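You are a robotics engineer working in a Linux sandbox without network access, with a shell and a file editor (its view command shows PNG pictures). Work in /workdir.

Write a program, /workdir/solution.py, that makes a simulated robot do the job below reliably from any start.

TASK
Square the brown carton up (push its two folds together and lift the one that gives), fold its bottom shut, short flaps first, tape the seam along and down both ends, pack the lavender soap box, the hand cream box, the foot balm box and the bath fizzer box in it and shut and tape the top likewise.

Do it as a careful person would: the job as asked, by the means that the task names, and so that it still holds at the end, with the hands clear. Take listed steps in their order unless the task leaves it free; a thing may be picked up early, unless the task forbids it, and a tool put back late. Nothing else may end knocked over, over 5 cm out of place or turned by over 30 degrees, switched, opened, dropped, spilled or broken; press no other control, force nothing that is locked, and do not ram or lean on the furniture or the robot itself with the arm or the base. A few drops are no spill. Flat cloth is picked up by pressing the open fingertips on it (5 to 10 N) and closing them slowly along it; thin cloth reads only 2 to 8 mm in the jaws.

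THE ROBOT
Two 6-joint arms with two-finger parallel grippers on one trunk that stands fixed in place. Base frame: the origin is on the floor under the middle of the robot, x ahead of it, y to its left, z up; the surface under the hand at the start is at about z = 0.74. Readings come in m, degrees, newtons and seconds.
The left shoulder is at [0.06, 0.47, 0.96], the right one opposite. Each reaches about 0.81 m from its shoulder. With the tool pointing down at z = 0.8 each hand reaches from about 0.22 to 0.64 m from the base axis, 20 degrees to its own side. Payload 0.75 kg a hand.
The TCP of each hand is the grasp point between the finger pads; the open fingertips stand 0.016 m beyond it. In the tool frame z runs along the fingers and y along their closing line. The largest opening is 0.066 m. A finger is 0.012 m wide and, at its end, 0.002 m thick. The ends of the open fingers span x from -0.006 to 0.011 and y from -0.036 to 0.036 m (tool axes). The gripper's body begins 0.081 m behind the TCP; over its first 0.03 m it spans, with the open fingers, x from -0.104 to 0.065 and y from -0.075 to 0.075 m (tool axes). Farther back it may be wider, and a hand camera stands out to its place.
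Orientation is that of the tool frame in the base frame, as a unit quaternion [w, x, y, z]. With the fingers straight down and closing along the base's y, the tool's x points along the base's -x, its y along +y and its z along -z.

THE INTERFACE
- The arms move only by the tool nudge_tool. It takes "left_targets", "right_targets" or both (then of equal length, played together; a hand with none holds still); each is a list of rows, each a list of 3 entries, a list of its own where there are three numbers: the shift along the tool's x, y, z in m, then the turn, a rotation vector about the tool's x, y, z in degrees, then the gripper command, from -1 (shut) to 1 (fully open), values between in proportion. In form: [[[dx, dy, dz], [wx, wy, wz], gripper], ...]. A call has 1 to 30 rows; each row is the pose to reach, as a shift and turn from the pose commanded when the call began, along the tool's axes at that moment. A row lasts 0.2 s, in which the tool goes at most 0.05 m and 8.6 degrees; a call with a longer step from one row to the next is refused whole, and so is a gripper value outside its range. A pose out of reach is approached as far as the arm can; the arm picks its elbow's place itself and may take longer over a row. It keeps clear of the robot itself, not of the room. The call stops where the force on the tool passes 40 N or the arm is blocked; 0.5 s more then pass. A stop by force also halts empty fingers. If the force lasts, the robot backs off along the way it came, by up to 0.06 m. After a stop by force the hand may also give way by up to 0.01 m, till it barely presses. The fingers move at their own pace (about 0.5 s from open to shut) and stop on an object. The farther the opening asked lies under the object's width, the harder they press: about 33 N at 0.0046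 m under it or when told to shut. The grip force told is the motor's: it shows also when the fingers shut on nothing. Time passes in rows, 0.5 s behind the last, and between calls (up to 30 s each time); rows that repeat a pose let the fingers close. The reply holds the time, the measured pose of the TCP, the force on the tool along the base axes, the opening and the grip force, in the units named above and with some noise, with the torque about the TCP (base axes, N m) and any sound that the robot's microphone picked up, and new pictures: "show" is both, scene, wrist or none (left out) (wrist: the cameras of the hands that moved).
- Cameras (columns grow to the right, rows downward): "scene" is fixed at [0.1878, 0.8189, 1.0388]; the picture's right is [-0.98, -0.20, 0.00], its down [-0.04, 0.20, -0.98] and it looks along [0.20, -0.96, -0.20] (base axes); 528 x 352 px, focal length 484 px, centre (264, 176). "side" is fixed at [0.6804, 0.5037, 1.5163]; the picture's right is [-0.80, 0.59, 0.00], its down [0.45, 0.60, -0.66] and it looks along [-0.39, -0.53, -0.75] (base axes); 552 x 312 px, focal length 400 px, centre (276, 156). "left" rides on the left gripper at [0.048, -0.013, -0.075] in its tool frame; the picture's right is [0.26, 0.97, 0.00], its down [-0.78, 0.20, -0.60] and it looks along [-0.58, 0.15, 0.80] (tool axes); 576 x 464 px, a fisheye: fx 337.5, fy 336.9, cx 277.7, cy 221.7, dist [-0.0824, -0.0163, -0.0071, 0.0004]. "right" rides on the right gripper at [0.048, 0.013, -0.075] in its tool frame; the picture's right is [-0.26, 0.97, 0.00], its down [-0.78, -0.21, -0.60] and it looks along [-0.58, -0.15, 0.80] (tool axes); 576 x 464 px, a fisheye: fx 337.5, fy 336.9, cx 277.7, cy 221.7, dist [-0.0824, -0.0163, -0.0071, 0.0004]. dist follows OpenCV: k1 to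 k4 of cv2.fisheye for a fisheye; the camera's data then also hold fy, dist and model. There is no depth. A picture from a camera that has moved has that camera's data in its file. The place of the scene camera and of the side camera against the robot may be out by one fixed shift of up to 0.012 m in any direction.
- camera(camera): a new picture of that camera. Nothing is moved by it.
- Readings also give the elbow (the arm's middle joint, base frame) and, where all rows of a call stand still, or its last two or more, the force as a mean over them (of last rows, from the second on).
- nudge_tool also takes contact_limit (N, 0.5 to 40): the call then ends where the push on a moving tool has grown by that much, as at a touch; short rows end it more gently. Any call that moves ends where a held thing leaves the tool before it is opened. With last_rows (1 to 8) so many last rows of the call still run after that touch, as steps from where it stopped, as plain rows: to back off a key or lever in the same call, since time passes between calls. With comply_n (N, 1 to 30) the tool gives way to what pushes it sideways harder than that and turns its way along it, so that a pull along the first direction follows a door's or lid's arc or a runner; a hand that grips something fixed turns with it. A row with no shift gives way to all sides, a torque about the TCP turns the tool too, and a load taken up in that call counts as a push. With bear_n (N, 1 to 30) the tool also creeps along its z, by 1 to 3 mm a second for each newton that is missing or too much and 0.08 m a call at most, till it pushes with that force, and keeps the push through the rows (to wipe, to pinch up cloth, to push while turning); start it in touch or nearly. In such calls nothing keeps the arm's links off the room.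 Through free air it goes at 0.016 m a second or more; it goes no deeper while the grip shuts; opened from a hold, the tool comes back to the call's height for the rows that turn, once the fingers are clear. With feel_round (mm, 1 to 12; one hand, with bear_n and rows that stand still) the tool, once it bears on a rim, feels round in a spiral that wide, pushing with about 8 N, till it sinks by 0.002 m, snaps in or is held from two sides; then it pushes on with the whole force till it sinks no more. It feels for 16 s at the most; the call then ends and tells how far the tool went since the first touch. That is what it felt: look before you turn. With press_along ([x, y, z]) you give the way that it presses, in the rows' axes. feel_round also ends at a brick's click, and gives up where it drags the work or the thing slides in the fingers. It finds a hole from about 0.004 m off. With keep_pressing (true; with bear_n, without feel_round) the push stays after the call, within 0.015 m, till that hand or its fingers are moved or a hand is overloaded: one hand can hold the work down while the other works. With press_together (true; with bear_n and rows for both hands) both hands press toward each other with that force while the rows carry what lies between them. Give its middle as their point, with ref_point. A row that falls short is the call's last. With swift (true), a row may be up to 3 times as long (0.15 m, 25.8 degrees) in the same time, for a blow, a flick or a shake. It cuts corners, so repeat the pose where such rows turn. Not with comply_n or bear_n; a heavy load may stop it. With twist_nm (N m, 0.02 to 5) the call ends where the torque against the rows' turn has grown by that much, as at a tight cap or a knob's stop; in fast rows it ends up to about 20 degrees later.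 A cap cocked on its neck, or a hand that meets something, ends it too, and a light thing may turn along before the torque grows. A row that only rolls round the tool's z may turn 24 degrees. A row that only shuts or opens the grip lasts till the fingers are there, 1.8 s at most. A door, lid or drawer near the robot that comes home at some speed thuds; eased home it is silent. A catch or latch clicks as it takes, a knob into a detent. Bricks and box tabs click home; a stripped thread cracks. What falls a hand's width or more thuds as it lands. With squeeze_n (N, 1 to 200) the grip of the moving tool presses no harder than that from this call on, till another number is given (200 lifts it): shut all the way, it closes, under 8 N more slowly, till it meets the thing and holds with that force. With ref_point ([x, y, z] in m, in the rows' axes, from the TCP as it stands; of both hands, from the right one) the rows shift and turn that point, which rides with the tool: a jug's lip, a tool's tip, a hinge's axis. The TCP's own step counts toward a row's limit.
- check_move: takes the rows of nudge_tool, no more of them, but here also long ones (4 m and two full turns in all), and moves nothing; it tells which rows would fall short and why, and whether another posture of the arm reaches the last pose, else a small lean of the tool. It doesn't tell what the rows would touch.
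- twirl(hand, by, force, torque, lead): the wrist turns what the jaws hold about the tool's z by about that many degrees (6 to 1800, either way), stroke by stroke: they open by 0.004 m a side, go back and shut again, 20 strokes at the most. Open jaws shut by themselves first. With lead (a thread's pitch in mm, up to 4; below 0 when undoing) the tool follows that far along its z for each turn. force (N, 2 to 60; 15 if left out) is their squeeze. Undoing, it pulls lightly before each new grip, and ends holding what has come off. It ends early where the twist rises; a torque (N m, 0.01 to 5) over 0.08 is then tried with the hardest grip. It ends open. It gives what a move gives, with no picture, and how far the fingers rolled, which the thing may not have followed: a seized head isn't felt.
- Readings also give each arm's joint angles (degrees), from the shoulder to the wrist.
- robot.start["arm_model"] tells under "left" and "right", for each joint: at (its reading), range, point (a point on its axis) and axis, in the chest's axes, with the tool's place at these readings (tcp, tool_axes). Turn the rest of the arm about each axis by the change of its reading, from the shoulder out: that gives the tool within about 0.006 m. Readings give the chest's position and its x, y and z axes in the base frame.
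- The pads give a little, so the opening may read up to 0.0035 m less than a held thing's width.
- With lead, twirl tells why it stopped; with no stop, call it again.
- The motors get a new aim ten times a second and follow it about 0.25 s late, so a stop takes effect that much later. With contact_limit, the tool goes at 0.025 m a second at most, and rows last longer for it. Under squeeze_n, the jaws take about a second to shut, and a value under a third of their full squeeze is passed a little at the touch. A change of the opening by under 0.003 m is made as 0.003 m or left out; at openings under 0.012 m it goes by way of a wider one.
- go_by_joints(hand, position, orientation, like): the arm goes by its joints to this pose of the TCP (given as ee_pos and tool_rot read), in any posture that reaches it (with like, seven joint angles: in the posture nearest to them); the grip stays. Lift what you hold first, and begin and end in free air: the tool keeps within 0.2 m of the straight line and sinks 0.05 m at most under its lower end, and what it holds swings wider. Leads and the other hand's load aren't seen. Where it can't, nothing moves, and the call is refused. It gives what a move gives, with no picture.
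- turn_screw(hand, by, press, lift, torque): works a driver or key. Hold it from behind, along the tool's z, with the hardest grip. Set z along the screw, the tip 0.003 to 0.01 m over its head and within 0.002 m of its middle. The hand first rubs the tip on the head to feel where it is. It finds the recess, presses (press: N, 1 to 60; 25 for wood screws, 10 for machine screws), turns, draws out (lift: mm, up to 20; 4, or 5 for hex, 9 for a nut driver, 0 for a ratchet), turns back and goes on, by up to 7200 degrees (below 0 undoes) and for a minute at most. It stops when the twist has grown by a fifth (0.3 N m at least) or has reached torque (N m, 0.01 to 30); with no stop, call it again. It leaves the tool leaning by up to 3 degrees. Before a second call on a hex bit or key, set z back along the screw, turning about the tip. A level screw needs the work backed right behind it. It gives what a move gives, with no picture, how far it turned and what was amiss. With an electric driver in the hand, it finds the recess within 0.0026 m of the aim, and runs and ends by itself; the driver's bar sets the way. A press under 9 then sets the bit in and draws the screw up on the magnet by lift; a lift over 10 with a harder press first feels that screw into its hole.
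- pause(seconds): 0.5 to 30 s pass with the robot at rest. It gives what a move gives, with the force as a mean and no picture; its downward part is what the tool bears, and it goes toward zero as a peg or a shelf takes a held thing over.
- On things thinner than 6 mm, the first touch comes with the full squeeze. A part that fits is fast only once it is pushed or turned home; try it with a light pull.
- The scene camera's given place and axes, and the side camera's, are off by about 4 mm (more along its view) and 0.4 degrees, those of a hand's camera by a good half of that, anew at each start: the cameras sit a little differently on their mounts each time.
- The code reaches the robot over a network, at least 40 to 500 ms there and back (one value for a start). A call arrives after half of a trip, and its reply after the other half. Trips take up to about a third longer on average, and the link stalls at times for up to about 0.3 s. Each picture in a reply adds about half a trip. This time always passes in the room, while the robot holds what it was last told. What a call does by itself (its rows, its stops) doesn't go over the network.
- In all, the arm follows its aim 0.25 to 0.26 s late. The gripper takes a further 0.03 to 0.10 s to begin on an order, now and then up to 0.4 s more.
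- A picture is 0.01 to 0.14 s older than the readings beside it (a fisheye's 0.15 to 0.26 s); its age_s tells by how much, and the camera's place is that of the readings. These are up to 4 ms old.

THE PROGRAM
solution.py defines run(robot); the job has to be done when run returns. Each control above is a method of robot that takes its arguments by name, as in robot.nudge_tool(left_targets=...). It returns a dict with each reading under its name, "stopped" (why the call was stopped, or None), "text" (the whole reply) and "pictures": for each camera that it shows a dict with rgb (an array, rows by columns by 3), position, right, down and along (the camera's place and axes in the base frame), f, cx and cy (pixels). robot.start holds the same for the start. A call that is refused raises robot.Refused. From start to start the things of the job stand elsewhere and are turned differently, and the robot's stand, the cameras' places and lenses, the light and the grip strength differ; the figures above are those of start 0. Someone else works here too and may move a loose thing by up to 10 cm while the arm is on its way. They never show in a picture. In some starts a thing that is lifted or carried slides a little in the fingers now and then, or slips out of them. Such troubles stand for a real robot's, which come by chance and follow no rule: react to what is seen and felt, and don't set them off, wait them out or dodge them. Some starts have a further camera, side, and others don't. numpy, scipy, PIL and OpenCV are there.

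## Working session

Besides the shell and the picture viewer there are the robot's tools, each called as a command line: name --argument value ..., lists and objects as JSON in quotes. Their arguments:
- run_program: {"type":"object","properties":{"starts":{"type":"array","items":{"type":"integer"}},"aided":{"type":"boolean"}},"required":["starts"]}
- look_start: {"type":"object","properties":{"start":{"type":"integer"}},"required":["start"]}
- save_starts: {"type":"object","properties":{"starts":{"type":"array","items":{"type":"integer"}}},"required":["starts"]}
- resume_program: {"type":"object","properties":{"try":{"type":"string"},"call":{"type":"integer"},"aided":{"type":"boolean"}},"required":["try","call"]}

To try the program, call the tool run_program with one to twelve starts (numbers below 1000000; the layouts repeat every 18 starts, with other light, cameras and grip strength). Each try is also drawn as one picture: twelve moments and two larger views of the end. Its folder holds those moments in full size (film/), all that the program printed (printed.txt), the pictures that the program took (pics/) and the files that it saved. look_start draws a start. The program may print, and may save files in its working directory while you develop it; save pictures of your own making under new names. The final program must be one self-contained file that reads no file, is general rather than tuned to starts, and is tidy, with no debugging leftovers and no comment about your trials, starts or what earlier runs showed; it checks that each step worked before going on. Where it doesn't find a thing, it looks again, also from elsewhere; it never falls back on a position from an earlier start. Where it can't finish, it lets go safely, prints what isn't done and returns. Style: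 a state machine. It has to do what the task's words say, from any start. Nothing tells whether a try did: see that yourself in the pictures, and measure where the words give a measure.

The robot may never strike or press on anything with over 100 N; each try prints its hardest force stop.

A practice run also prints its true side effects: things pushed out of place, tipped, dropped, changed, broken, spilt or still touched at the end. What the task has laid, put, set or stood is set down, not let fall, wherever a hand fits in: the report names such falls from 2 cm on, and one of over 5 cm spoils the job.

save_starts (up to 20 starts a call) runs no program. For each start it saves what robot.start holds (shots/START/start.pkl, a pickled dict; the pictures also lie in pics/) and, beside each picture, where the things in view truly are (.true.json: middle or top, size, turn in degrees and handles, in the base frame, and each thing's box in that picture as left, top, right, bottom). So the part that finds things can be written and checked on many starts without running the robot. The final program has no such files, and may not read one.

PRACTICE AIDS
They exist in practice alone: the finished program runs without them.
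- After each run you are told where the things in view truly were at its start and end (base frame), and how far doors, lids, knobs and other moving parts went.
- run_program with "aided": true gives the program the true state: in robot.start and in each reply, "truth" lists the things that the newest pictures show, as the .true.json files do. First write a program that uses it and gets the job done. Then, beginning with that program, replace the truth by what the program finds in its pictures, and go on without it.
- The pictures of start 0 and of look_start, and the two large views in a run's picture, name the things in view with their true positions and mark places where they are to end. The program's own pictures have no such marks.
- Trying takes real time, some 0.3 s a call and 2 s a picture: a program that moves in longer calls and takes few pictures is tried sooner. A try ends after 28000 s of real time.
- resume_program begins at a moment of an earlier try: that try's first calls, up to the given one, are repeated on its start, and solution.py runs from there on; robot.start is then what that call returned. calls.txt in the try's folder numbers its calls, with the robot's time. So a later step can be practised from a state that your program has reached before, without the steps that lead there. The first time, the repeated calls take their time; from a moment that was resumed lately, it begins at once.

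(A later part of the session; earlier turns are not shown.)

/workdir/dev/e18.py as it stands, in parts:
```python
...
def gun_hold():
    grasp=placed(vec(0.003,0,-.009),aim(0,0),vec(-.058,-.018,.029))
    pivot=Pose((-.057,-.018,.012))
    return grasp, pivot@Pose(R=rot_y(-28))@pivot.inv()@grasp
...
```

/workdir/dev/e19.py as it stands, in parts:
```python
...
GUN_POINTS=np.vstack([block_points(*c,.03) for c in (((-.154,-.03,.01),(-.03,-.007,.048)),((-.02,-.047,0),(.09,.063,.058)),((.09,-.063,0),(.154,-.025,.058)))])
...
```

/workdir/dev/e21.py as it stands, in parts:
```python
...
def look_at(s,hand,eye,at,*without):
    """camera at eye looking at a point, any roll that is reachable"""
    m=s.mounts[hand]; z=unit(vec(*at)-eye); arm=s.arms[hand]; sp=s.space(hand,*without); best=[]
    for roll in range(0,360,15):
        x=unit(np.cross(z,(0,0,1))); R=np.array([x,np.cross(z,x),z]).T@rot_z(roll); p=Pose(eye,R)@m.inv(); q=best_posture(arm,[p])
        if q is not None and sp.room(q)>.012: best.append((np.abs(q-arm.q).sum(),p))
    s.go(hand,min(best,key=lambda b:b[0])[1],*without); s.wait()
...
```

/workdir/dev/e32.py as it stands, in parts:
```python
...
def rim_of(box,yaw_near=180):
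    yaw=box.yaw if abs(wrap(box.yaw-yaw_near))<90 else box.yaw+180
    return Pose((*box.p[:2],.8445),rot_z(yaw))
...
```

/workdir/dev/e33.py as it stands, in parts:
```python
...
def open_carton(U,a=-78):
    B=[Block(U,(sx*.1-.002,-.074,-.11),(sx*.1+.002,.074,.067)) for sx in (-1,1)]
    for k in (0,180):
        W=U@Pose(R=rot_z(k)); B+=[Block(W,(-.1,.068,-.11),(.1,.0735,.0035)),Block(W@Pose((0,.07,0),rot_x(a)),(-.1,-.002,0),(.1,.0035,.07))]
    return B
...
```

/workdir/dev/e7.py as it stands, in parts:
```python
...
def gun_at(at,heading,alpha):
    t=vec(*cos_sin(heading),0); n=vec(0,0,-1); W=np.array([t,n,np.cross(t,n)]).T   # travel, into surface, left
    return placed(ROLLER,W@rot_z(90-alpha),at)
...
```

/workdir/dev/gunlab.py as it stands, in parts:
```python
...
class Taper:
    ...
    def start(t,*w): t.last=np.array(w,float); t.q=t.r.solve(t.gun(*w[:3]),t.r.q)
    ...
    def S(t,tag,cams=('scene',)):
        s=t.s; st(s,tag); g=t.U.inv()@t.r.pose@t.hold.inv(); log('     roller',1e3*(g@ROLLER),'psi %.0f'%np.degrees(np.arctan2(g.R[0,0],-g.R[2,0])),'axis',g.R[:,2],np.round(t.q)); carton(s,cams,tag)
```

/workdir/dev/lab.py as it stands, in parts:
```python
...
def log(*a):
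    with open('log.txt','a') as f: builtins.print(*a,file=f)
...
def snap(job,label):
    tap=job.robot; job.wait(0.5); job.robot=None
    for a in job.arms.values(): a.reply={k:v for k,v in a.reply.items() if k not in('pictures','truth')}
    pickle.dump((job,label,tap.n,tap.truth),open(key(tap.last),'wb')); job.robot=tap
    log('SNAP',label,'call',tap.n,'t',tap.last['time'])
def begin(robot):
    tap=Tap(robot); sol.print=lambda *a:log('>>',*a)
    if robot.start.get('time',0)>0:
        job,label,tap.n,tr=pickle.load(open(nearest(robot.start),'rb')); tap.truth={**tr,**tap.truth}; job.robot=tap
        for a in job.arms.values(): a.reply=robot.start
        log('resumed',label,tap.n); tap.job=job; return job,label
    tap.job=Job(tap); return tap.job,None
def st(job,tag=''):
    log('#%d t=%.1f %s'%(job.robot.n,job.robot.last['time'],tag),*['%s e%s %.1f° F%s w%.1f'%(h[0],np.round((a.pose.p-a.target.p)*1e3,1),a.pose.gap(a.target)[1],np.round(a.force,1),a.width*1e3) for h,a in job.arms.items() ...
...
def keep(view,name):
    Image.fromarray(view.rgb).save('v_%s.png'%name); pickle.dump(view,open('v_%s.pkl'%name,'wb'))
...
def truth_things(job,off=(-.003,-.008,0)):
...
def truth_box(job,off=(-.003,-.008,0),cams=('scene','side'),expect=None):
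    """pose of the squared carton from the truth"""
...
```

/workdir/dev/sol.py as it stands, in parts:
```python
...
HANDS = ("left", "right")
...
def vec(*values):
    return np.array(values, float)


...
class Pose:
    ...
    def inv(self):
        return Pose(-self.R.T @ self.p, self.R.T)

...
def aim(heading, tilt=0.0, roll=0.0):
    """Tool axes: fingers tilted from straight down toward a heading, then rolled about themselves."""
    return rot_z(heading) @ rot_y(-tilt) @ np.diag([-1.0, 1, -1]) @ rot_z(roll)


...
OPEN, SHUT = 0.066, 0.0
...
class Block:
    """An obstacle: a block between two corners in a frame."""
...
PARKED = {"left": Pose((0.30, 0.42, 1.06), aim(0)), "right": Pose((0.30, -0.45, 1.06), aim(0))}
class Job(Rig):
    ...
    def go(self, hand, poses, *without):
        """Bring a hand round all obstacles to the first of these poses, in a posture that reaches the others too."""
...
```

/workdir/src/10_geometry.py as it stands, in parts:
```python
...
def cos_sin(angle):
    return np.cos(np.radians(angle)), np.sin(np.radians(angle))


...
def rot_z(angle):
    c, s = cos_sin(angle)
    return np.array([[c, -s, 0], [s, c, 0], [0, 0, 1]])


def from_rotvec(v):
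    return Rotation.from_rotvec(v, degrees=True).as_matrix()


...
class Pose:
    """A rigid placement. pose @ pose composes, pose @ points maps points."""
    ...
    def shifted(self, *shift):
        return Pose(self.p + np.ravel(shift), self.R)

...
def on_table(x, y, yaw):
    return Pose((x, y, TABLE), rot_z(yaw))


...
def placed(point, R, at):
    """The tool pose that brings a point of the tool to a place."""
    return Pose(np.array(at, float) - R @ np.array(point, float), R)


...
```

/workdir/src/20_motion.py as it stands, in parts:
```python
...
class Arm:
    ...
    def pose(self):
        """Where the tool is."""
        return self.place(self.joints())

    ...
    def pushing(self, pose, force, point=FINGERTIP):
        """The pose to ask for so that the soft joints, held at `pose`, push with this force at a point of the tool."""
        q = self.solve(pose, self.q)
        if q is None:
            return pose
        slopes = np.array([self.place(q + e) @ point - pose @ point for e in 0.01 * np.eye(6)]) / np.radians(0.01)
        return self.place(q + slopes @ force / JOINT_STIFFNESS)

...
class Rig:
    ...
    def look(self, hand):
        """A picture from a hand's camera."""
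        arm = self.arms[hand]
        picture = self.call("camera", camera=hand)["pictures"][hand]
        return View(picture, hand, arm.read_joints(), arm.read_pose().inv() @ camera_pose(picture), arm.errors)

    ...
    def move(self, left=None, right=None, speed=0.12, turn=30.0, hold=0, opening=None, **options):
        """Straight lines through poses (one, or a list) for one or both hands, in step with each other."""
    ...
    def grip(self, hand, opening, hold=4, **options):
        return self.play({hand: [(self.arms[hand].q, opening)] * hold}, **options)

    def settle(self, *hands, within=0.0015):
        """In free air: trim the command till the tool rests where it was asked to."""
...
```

```bash
cd /workdir && cat > dev/e35.py <<'E'
from gunlab import *
from e32 import rim_of
from e33 import open_carton
from e18 import gun_hold
from e19 import GUN_POINTS
from e21 import look_at
TIP=vec(-.002,0,.016); GRIP=vec(-.05,-.018,.029)
class Tp(Taper):
    def gun(t,x,z,psi):
        g=gun_at(t.U@vec(x,0,z),t.U.yaw,psi); sag=7.5*np.sin(np.radians(psi))*t.k
        return g@Pose(GRIP,rot_z(-sag))@Pose(-GRIP)@t.hold
def run(robot):
    s,label=begin(robot); truth_things(s); l,r=s.left,s.right
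    U=rim_of(truth_box(s,cams=('side',),expect=Pose((.341,-.056,.79),rot_z(160))),180); s.things['carton']=open_carton(U)[2:]+[Block(U,(-.104,-.074,-.2),(.104,.074,.004))]
    def T(tag): st(s,tag); truth_box(s,cams=('side',),expect=U)
    def long_(h,th,r_,out=0.,f=0):
        sd=-1 if h=='left' else 1; c,sn=cos_sin(th)
        return s.arms[h].pushing(placed(TIP,aim(U.yaw-sd*90+(35 if sd>0 else 0),np.interp(th,(-80,-20),(60,42)),0),U@vec(.05-.005*sd,sd*(.07-r_*sn+(.0045+out)*c),r_*c+(.0045+out)*sn)),-f*U.R@vec(0,sd*c,sn),TIP)
    def both(way,**k): s.move(*[[long_(h,*w[:1],w[1]-(.008 if h=='right' and w[0]>50 else 0),*w[2:]) for w in way] for h in HANDS],**k)
    for h in HANDS: s.grip(h,OPEN if h=='left' else SHUT,1,squeeze_n=200); s.go(h,[long_(h,-85,.1,.015),long_(h,-85,.055,.015),long_(h,0,.055),long_(h,90,.045)]); log(h,s.arms[h].q)
    s.settle(*HANDS)
    both([(-85,.055,.015),(-70,.055,.005),(-45,.055,0,1),(-20,.055,0,2),(0,.055,0,2),(15,.055,0,3),(35,.055,0,4),(60,.05,0,6),(90,.047,0,8)],speed=.05); T('90')
    R0=aim(U.yaw+90,42,0); F1=vec(-.002,.034*np.sign(-(U.R.T@R0)[0,1]),.016); at=U.inv()@(l.pose@F1); log('finger1',at); at[2]=.0045
    ax=U.R[:,1]
    def twisted(d,lift,f,mid=0): 
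        R=rot_z(d)@from_rotvec(lift*ax)@R0; return l.pushing(placed(F1,R,U@at),vec(0,0,-f),TIP if mid else F1)
    sg=1 if (twisted(0,7,0)@(F1*(1,-1,1)))[2]>(twisted(0,0,0)@(F1*(1,-1,1)))[2] else -1
    s.move(left=[twisted(0,7*sg,7),twisted(42,7*sg,7),twisted(42,0,15,1)],turn=20,hold=1); T('twisted'); log(U.inv()@(l.pose@F1),U.inv()@(l.pose@(F1*(1,-1,1))))
    s.move(right=[long_('right',90,.04,.01),long_('right',90,0,.06)],speed=.06); T('alone')
    s.things['carton']=[Block(U,(-.104,-.074,-.2),(.104,.074,.006))]
    G=on_table(.47-.003,-.43-.008,0); t=s.robot.truth['tape gun']; G=on_table(*(np.array(t['centre'])+(-.003,-.008,0))[:2],t['yaw']); grasp,hold=gun_hold(); Tg=G@grasp
    s.grip('right',OPEN,1); s.go('right',[Tg@Pose((0,0,-.08)),Tg]); s.settle('right'); keep(s.look('right'),'gunhover')
    s.move(right=Tg,speed=.05); s.settle('right'); s.grip('right',SHUT,6); st(s,'gripped')
    s.move(right=Tg.shifted(0,0,.12),speed=.05,hold=2); del s.things['tape gun']; r.load=hold.inv()@GUN_POINTS; s.hold=hold; r.trim=np.zeros(6)
    s.U=U; s.G=G; snap(s,'stroke'); stroke(s)
def stroke(s):
    U=s.U; l,r=s.left,s.right; t=Tp(s,U); t.k=1
    log('sag check',t.gun(0,0,-80).p-(gun_at(U.p,U.yaw,-80)@s.hold).p)
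    s.go('right',[t.gun(-.15,-.03,0),t.gun(-.116,-.04,0),t.gun(-.1,.016,-10)]); t.start(-.15,-.03,0,0,0); keep(s.look('right'),'gun0')
    t.run((-.13,-.04,0,0,0),(-.1155,-.04,0,4,0),speed=.02,hold=2); t.S('touch')
    t.run((-.1155,0,0,4,0),*[(-.1035-.012*cos_sin(a)[0],.0035+.012*cos_sin(a)[1],-a/9,4*cos_sin(a)[0],-6*cos_sin(a)[1]) for a in (30,60,90)],speed=.018); t.S('edge')
    t.run((-.035,.0155,-10,0,-6),speed=.03); t.S('top')
    L=lambda z,f=0:l.pushing(placed(TIP,aim(U.yaw+90,48,0),U@vec(0,-.057,.0045+z)),vec(0,0,-f),TIP)
    s.move(left=[l.pose.shifted(0,0,.03),L(.03),L(0,3),L(0,16)],speed=.06,hold=1); t.S('reheld')
    t.run((.104,.0155,-10,0,-6),speed=.03); t.S('end'); snap(s,'end')
    t.run((.13,.014,-10,1,-1),(.131,.005,-50,0,0),(.131,-.014,-72,0,0)); t.S('leaned'); keep(s.look('right'),'gun72')
    t.run((.1155,-.014,-72,-5,0),(.1155,-.004,-72,-5,0),speed=.015); t.S('pressed')
    t.run((.1155,-.04,-72,-5,-1),speed=.015); t.S('down')
    for psi in (-60,-50,-40,-30):
        t.run((.1155,-.04,psi,-4,0),hold=0); log(psi)
        if 'snap' in s.robot.last['text']: break
    t.run((.14,-.04,psi,0,0)); t.S('off'); t.run((.15,.09,-50,0,0),speed=.06)
    s.move(left=l.pose.shifted(0,.02,.1)); truth_box(s,expect=U)
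    Tg=s.G@gun_hold()[0]; s.go('right',[Tg.shifted(0,0,.14),Tg]); s.move(right=Tg,speed=.05,hold=1); s.grip('right',OPEN,3); r.load=np.zeros((0,3)); s.move(right=Tg.shifted(0,0,.1)); snap(s,'done')
    for k,e in enumerate((U@vec(.2,-.08,.08),U@vec(0,-.06,.2))): look_at(s,'left',e,U@vec(.1*(k==0),0,0)); keep(s.look('left'),'tape%d'%k)
    s.go('left',PARKED['left']); look_at(s,'right',U@vec(-.19,.1,.07),U@vec(-.1,0,0)); keep(s.look('right'),'tape2')
E
tmp/use.sh e35; python3 dev/fake.py e35 980.0 2>&1 | tail -5; grep '^left\|^right\|sag\|finger' /tmp/fake/log.txt
```

```text
JOINT JUMP left [-66.  22. 108.  -6.  11.  11.] [-62.  22. 107. -29.  12.  41.]
dry run ok, 133 s
left [-26.607  30.783 113.947 -76.448  62.241 139.595]
right [  19.716   20.268  140.106   83.333   60.339 -157.342]
finger1 [ 0.027 -0.028 -0.012]
sag check [-0.     0.    -0.001]
```

```bash
cd /workdir && ls dev src tmp && wc -l src/*.py
```

```text
dev:
e1.py
e10.py
e11.py
e12.py
e13.py
e14.py
e15.py
e16.py
e17.py
e18.py
e19.py
e2.py
e20.py
e21.py
e22.py
e23.py
e24.py
e25.py
e26.py
e27.py
e28.py
e29.py
e3.py
e30.py
e31.py
e32.py
e33.py
e34.py
e35.py
e4.py
e5.py
e6.py
e7.py
e8.py
e9.py
fake.py
gunlab.py
kin.py
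lab.py
pnp.py
rig.py
sol.py
vis.py

src:
10_geometry.py
20_motion.py
25_space.py
30_camera.py
40_flat.py
50_views.py
80_job.py

tmp:
004_start10.pkl
004_start15.pkl
006_start1.pkl
a.png
b.png
build.sh
c1.py
c2.py
c3.py
c4.py
crop.py
cropl.sh
g1.py
k1.py
k2.py
kp.py
lag.py
m_left0.png
m_left1.png
m_right0.png
m_right1.png
m_scene0.png
m_scene1.png
m_side0.png
m_side1.png
mont.py
o.txt
out.sh
plan.py
scan1.py
summ.py
t1.py
t2.py
t3.py
use.sh
  156 src/10_geometry.py
  222 src/20_motion.py
  120 src/25_space.py
   93 src/30_camera.py
  118 src/40_flat.py
   75 src/50_views.py
   59 src/80_job.py
  843 total
```

```bash
cd /workdir && cat dev/e35.py && cat dev/lab.py
```

```text
from gunlab import *
from e32 import rim_of
from e33 import open_carton
from e18 import gun_hold
from e19 import GUN_POINTS
from e21 import look_at
TIP=vec(-.002,0,.016); GRIP=vec(-.05,-.018,.029)
class Tp(Taper):
    def gun(t,x,z,psi):
        g=gun_at(t.U@vec(x,0,z),t.U.yaw,psi); sag=7.5*np.sin(np.radians(psi))*t.k
        return g@Pose(GRIP,rot_z(-sag))@Pose(-GRIP)@t.hold
def run(robot):
    s,label=begin(robot); truth_things(s); l,r=s.left,s.right
    U=rim_of(truth_box(s,cams=('side',),expect=Pose((.341,-.056,.79),rot_z(160))),180); s.things['carton']=open_carton(U)[2:]+[Block(U,(-.104,-.074,-.2),(.104,.074,.004))]
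    def T(tag): st(s,tag); truth_box(s,cams=('side',),expect=U)
    def long_(h,th,r_,out=0.,f=0):
        sd=-1 if h=='left' else 1; c,sn=cos_sin(th)
        return s.arms[h].pushing(placed(TIP,aim(U.yaw-sd*90+(35 if sd>0 else 0),np.interp(th,(-80,-20),(60,42)),0),U@vec(.05-.005*sd,sd*(.07-r_*sn+(.0045+out)*c),r_*c+(.0045+out)*sn)),-f*U.R@vec(0,sd*c,sn),TIP)
    def both(way,**k): s.move(*[[long_(h,*w[:1],w[1]-(.008 if h=='right' and w[0]>50 else 0),*w[2:]) for w in way] for h in HANDS],**k)
    for h in HANDS: s.grip(h,OPEN if h=='left' else SHUT,1,squeeze_n=200); s.go(h,[long_(h,-85,.1,.015),long_(h,-85,.055,.015),long_(h,0,.055),long_(h,90,.045)]); log(h,s.arms[h].q)
    s.settle(*HANDS)
    both([(-85,.055,.015),(-70,.055,.005),(-45,.055,0,1),(-20,.055,0,2),(0,.055,0,2),(15,.055,0,3),(35,.055,0,4),(60,.05,0,6),(90,.047,0,8)],speed=.05); T('90')
    R0=aim(U.yaw+90,42,0); F1=vec(-.002,.034*np.sign(-(U.R.T@R0)[0,1]),.016); at=U.inv()@(l.pose@F1); log('finger1',at); at[2]=.0045
    ax=U.R[:,1]
    def twisted(d,lift,f,mid=0): 
        R=rot_z(d)@from_rotvec(lift*ax)@R0; return l.pushing(placed(F1,R,U@at),vec(0,0,-f),TIP if mid else F1)
    sg=1 if (twisted(0,7,0)@(F1*(1,-1,1)))[2]>(twisted(0,0,0)@(F1*(1,-1,1)))[2] else -1
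    s.move(left=[twisted(0,7*sg,7),twisted(42,7*sg,7),twisted(42,0,15,1)],turn=20,hold=1); T('twisted'); log(U.inv()@(l.pose@F1),U.inv()@(l.pose@(F1*(1,-1,1))))
    s.move(right=[long_('right',90,.04,.01),long_('right',90,0,.06)],speed=.06); T('alone')
    s.things['carton']=[Block(U,(-.104,-.074,-.2),(.104,.074,.006))]
    G=on_table(.47-.003,-.43-.008,0); t=s.robot.truth['tape gun']; G=on_table(*(np.array(t['centre'])+(-.003,-.008,0))[:2],t['yaw']); grasp,hold=gun_hold(); Tg=G@grasp
    s.grip('right',OPEN,1); s.go('right',[Tg@Pose((0,0,-.08)),Tg]); s.settle('right'); keep(s.look('right'),'gunhover')
    s.move(right=Tg,speed=.05); s.settle('right'); s.grip('right',SHUT,6); st(s,'gripped')
    s.move(right=Tg.shifted(0,0,.12),speed=.05,hold=2); del s.things['tape gun']; r.load=hold.inv()@GUN_POINTS; s.hold=hold; r.trim=np.zeros(6)
    s.U=U; s.G=G; snap(s,'stroke'); stroke(s)
def stroke(s):
    U=s.U; l,r=s.left,s.right; t=Tp(s,U); t.k=1
    log('sag check',t.gun(0,0,-80).p-(gun_at(U.p,U.yaw,-80)@s.hold).p)
    s.go('right',[t.gun(-.15,-.03,0),t.gun(-.116,-.04,0),t.gun(-.1,.016,-10)]); t.start(-.15,-.03,0,0,0); keep(s.look('right'),'gun0')
    t.run((-.13,-.04,0,0,0),(-.1155,-.04,0,4,0),speed=.02,hold=2); t.S('touch')
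    t.run((-.1155,0,0,4,0),*[(-.1035-.012*cos_sin(a)[0],.0035+.012*cos_sin(a)[1],-a/9,4*cos_sin(a)[0],-6*cos_sin(a)[1]) for a in (30,60,90)],speed=.018); t.S('edge')
    t.run((-.035,.0155,-10,0,-6),speed=.03); t.S('top')
    L=lambda z,f=0:l.pushing(placed(TIP,aim(U.yaw+90,48,0),U@vec(0,-.057,.0045+z)),vec(0,0,-f),TIP)
    s.move(left=[l.pose.shifted(0,0,.03),L(.03),L(0,3),L(0,16)],speed=.06,hold=1); t.S('reheld')
    t.run((.104,.0155,-10,0,-6),speed=.03); t.S('end'); snap(s,'end')
    t.run((.13,.014,-10,1,-1),(.131,.005,-50,0,0),(.131,-.014,-72,0,0)); t.S('leaned'); keep(s.look('right'),'gun72')
    t.run((.1155,-.014,-72,-5,0),(.1155,-.004,-72,-5,0),speed=.015); t.S('pressed')
    t.run((.1155,-.04,-72,-5,-1),speed=.015); t.S('down')
    for psi in (-60,-50,-40,-30):
        t.run((.1155,-.04,psi,-4,0),hold=0); log(psi)
        if 'snap' in s.robot.last['text']: break
    t.run((.14,-.04,psi,0,0)); t.S('off'); t.run((.15,.09,-50,0,0),speed=.06)
    s.move(left=l.pose.shifted(0,.02,.1)); truth_box(s,expect=U)
    Tg=s.G@gun_hold()[0]; s.go('right',[Tg.shifted(0,0,.14),Tg]); s.move(right=Tg,speed=.05,hold=1); s.grip('right',OPEN,3); r.load=np.zeros((0,3)); s.move(right=Tg.shifted(0,0,.1)); snap(s,'done')
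    for k,e in enumerate((U@vec(.2,-.08,.08),U@vec(0,-.06,.2))): look_at(s,'left',e,U@vec(.1*(k==0),0,0)); keep(s.look('left'),'tape%d'%k)
    s.go('left',PARKED['left']); look_at(s,'right',U@vec(-.19,.1,.07),U@vec(-.1,0,0)); keep(s.look('right'),'tape2')
"""dev harness: call counting, truth log, snapshots for resume_program"""
import pickle, builtins, os, time
import numpy as np
import sol
from sol import *
from PIL import Image
np.set_printoptions(precision=3,suppress=True,linewidth=170)
def log(*a):
    with open('log.txt','a') as f: builtins.print(*a,file=f)
class Tap:
    def __init__(s,robot):
        s._r=robot; s.start=robot.start; s.Refused=robot.Refused; s.n=0; s.truth={}; s.fresh=set(); s.last=robot.start; s.verbose=True
        s.take(robot.start)
    def take(s,r):
        if r.get('pictures') and 'truth' in r:
            s.truth.update({t['name']:t for t in r['truth']}); s.fresh={t['name'] for t in r['truth']}
        if 'right_ee_pos' in r: s.last=r
    def __getattr__(s,name):
        f=getattr(s._r,name)
        def g(**kw):
            s.n+=1
            try: r=f(**kw)
            except s.Refused as e:
                log('   REFUSED',s.n,name,e); raise
            s.take(r)
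            if name!='camera' and getattr(s,'job',None) and not r.get('stopped'):
                with open('rec.txt','a') as f_:
                    for h,a in s.job.arms.items():
                        old=a.reply; a.reply=r; qr=a.read_joints(); a.reply=old; qs=inverse(h,a.sent,qr)
                        if qs is not None: builtins.print(s.n,int(h=='right'),*np.round(np.r_[qs,qr,r[h+'_ft_force'],r[h+'_ft_torque']],3),file=f_)
            if name!='camera':
                extra=[l for l in r['text'].split('\n') if l.strip() and not l.startswith(('time','left_','right_','chest','left joints allow','right joints allow','stops so far'))]
                if extra and s.verbose: log('   !',s.n,' | '.join(extra)[:330])
            return r
        return g
def key(r): return '/workdir/snaps/%.1f_%s.pkl'%(r['time'],'_'.join('%.3f'%x for x in list(r['right_ee_pos'])+list(r['left_ee_pos'])))
def nearest(r):
    import glob
    me=np.r_[r['time']*.002,r['right_ee_pos'],r['left_ee_pos']]
    def d(f):
        v=np.array([float(x) for x in os.path.basename(f)[:-4].split('_')]); v[0]*=.002
        return round(np.abs(v-me).max()/.0015),-os.path.getmtime(f)
    f=min(glob.glob('/workdir/snaps/*.pkl'),key=d); assert d(f)[0]<3,(f,d(f)); return f
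def snap(job,label):
    tap=job.robot; job.wait(0.5); job.robot=None
    for a in job.arms.values(): a.reply={k:v for k,v in a.reply.items() if k not in('pictures','truth')}
    pickle.dump((job,label,tap.n,tap.truth),open(key(tap.last),'wb')); job.robot=tap
    log('SNAP',label,'call',tap.n,'t',tap.last['time'])
def begin(robot):
    tap=Tap(robot); sol.print=lambda *a:log('>>',*a)
    if robot.start.get('time',0)>0:
        job,label,tap.n,tr=pickle.load(open(nearest(robot.start),'rb')); tap.truth={**tr,**tap.truth}; job.robot=tap
        for a in job.arms.values(): a.reply=robot.start
        log('resumed',label,tap.n); tap.job=job; return job,label
    tap.job=Job(tap); return tap.job,None
def st(job,tag=''):
    log('#%d t=%.1f %s'%(job.robot.n,job.robot.last['time'],tag),*['%s e%s %.1f° F%s w%.1f'%(h[0],np.round((a.pose.p-a.target.p)*1e3,1),a.pose.gap(a.target)[1],np.round(a.force,1),a.width*1e3) for h,a in job.arms.items()])
def pic(job,cam,name=None):
    p=job.robot.camera(camera=cam)['pictures'][cam]
    Image.fromarray(p['rgb']).save('v_%03d_%s.png'%(job.robot.n,name or cam)); return p
def carton(job,cams=('side',),tag=''):
    fr=set(); tap=job.robot
    for c in cams: pic(job,c,c+('_'+tag if tag else '')); fr|=tap.fresh
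    t=tap.truth; c=t.get('brown carton',{})
    log('   carton#%d'%tap.n,tag,'' if 'brown carton' in fr else 'STALE',c.get('centre'),c.get('yaw'),c.get('tilt'),' '.join('%s=%d'%(''.join(w[0] for w in n.split()[2:]),t[n]['now']) for n in sorted(fr) if 'now' in t[n]))
def keep(view,name):
    Image.fromarray(view.rgb).save('v_%s.png'%name); pickle.dump(view,open('v_%s.pkl'%name,'wb'))
def true_flat(job):
    i=job.robot.truth['brown carton inside']
    return on_table(*i['top'][:2],i['yaw'])@Pose((0,.045,0))
def steps(job,state,until=None):
    """run the state machine with a snapshot before each state"""
    first=True
    while state is not None and state!=until:
        if not first: snap(job,state)
        first=False; t0=time.process_time()
        state=job.step(state); log('   cpu %.1f'%(time.process_time()-t0))
    if state is not None: snap(job,state)
    return state
def truth_things(job,off=(-.003,-.008,0)):
    t=job.robot.truth; job.things={}
    for a in job.arms.values():
        if not hasattr(a,'load'): a.load=np.zeros((0,3))
    for n,x in t.items():
        if 'size' in x and 'centre' in x and 'brown' not in n:
            fr=Pose(np.array(x['centre'])+off,rot_z(x['yaw'])); h=np.array(x['size'])/2
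            if 'leaflet' in n:
                job.things[n]=[Block(fr@Pose((0,-h[1],-h[2]),rot_x(-32)),(-h[0],0,0),(h[0],.2,.32))]
            else: job.things[n]=[Block(fr,-h,h)]
def truth_box(job,off=(-.003,-.008,0),cams=('scene','side'),expect=None):
    """pose of the squared carton from the truth"""
    if expect is not None and type(job.robot._r).__name__=='Fake': return expect
    seen={}
    for c in cams:
        pic(job,c); seen.update({n:job.robot.truth[n] for n in job.robot.fresh})
    P={n[13:] or 'front wall':np.array(x['centre'])+off for n,x in seen.items() if n.startswith('brown') and 'centre' in x}
    M={'front wall':(0,.0717,0),'back wall':(0,-.0717,0),'left wall':(-.1017,0,0),'right wall':(.1017,0,0)}
    A=[M[n] for n in M if n in P]; B=[P[n] for n in M if n in P]
    for w in ('front','back','left','right'):
        for e,sg in (('top',1),('bottom',-1)):
            n='brown carton %s %s flap'%(w,e)
            if n in seen and 'pivot' in seen[n]:
                m=np.array(M[w+' wall']); A.append(m*(.07/.0717 if w in('front','back') else .1/.1017)+(0,0,sg*(.0505 if w in('front','back') else .047))); B.append(np.array(seen[n]['pivot'])+off)
    A,B=np.array(A),np.array(B); R=Rotation.align_vectors(B-B.mean(0),A-A.mean(0))[0].as_matrix(); box=Pose(B.mean(0)-R@A.mean(0),R)
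    log('   box#%d'%job.robot.n,box.p,'yaw %.1f'%box.yaw,'up',box.R[2],'rms %.1f'%(1e3*np.std(box@A-B)),' '.join('%s=%d'%(''.join(w[0] for w in n.split()[2:]),x['now']) for n,x in sorted(seen.items()) if 'now' in x))
    return box
```

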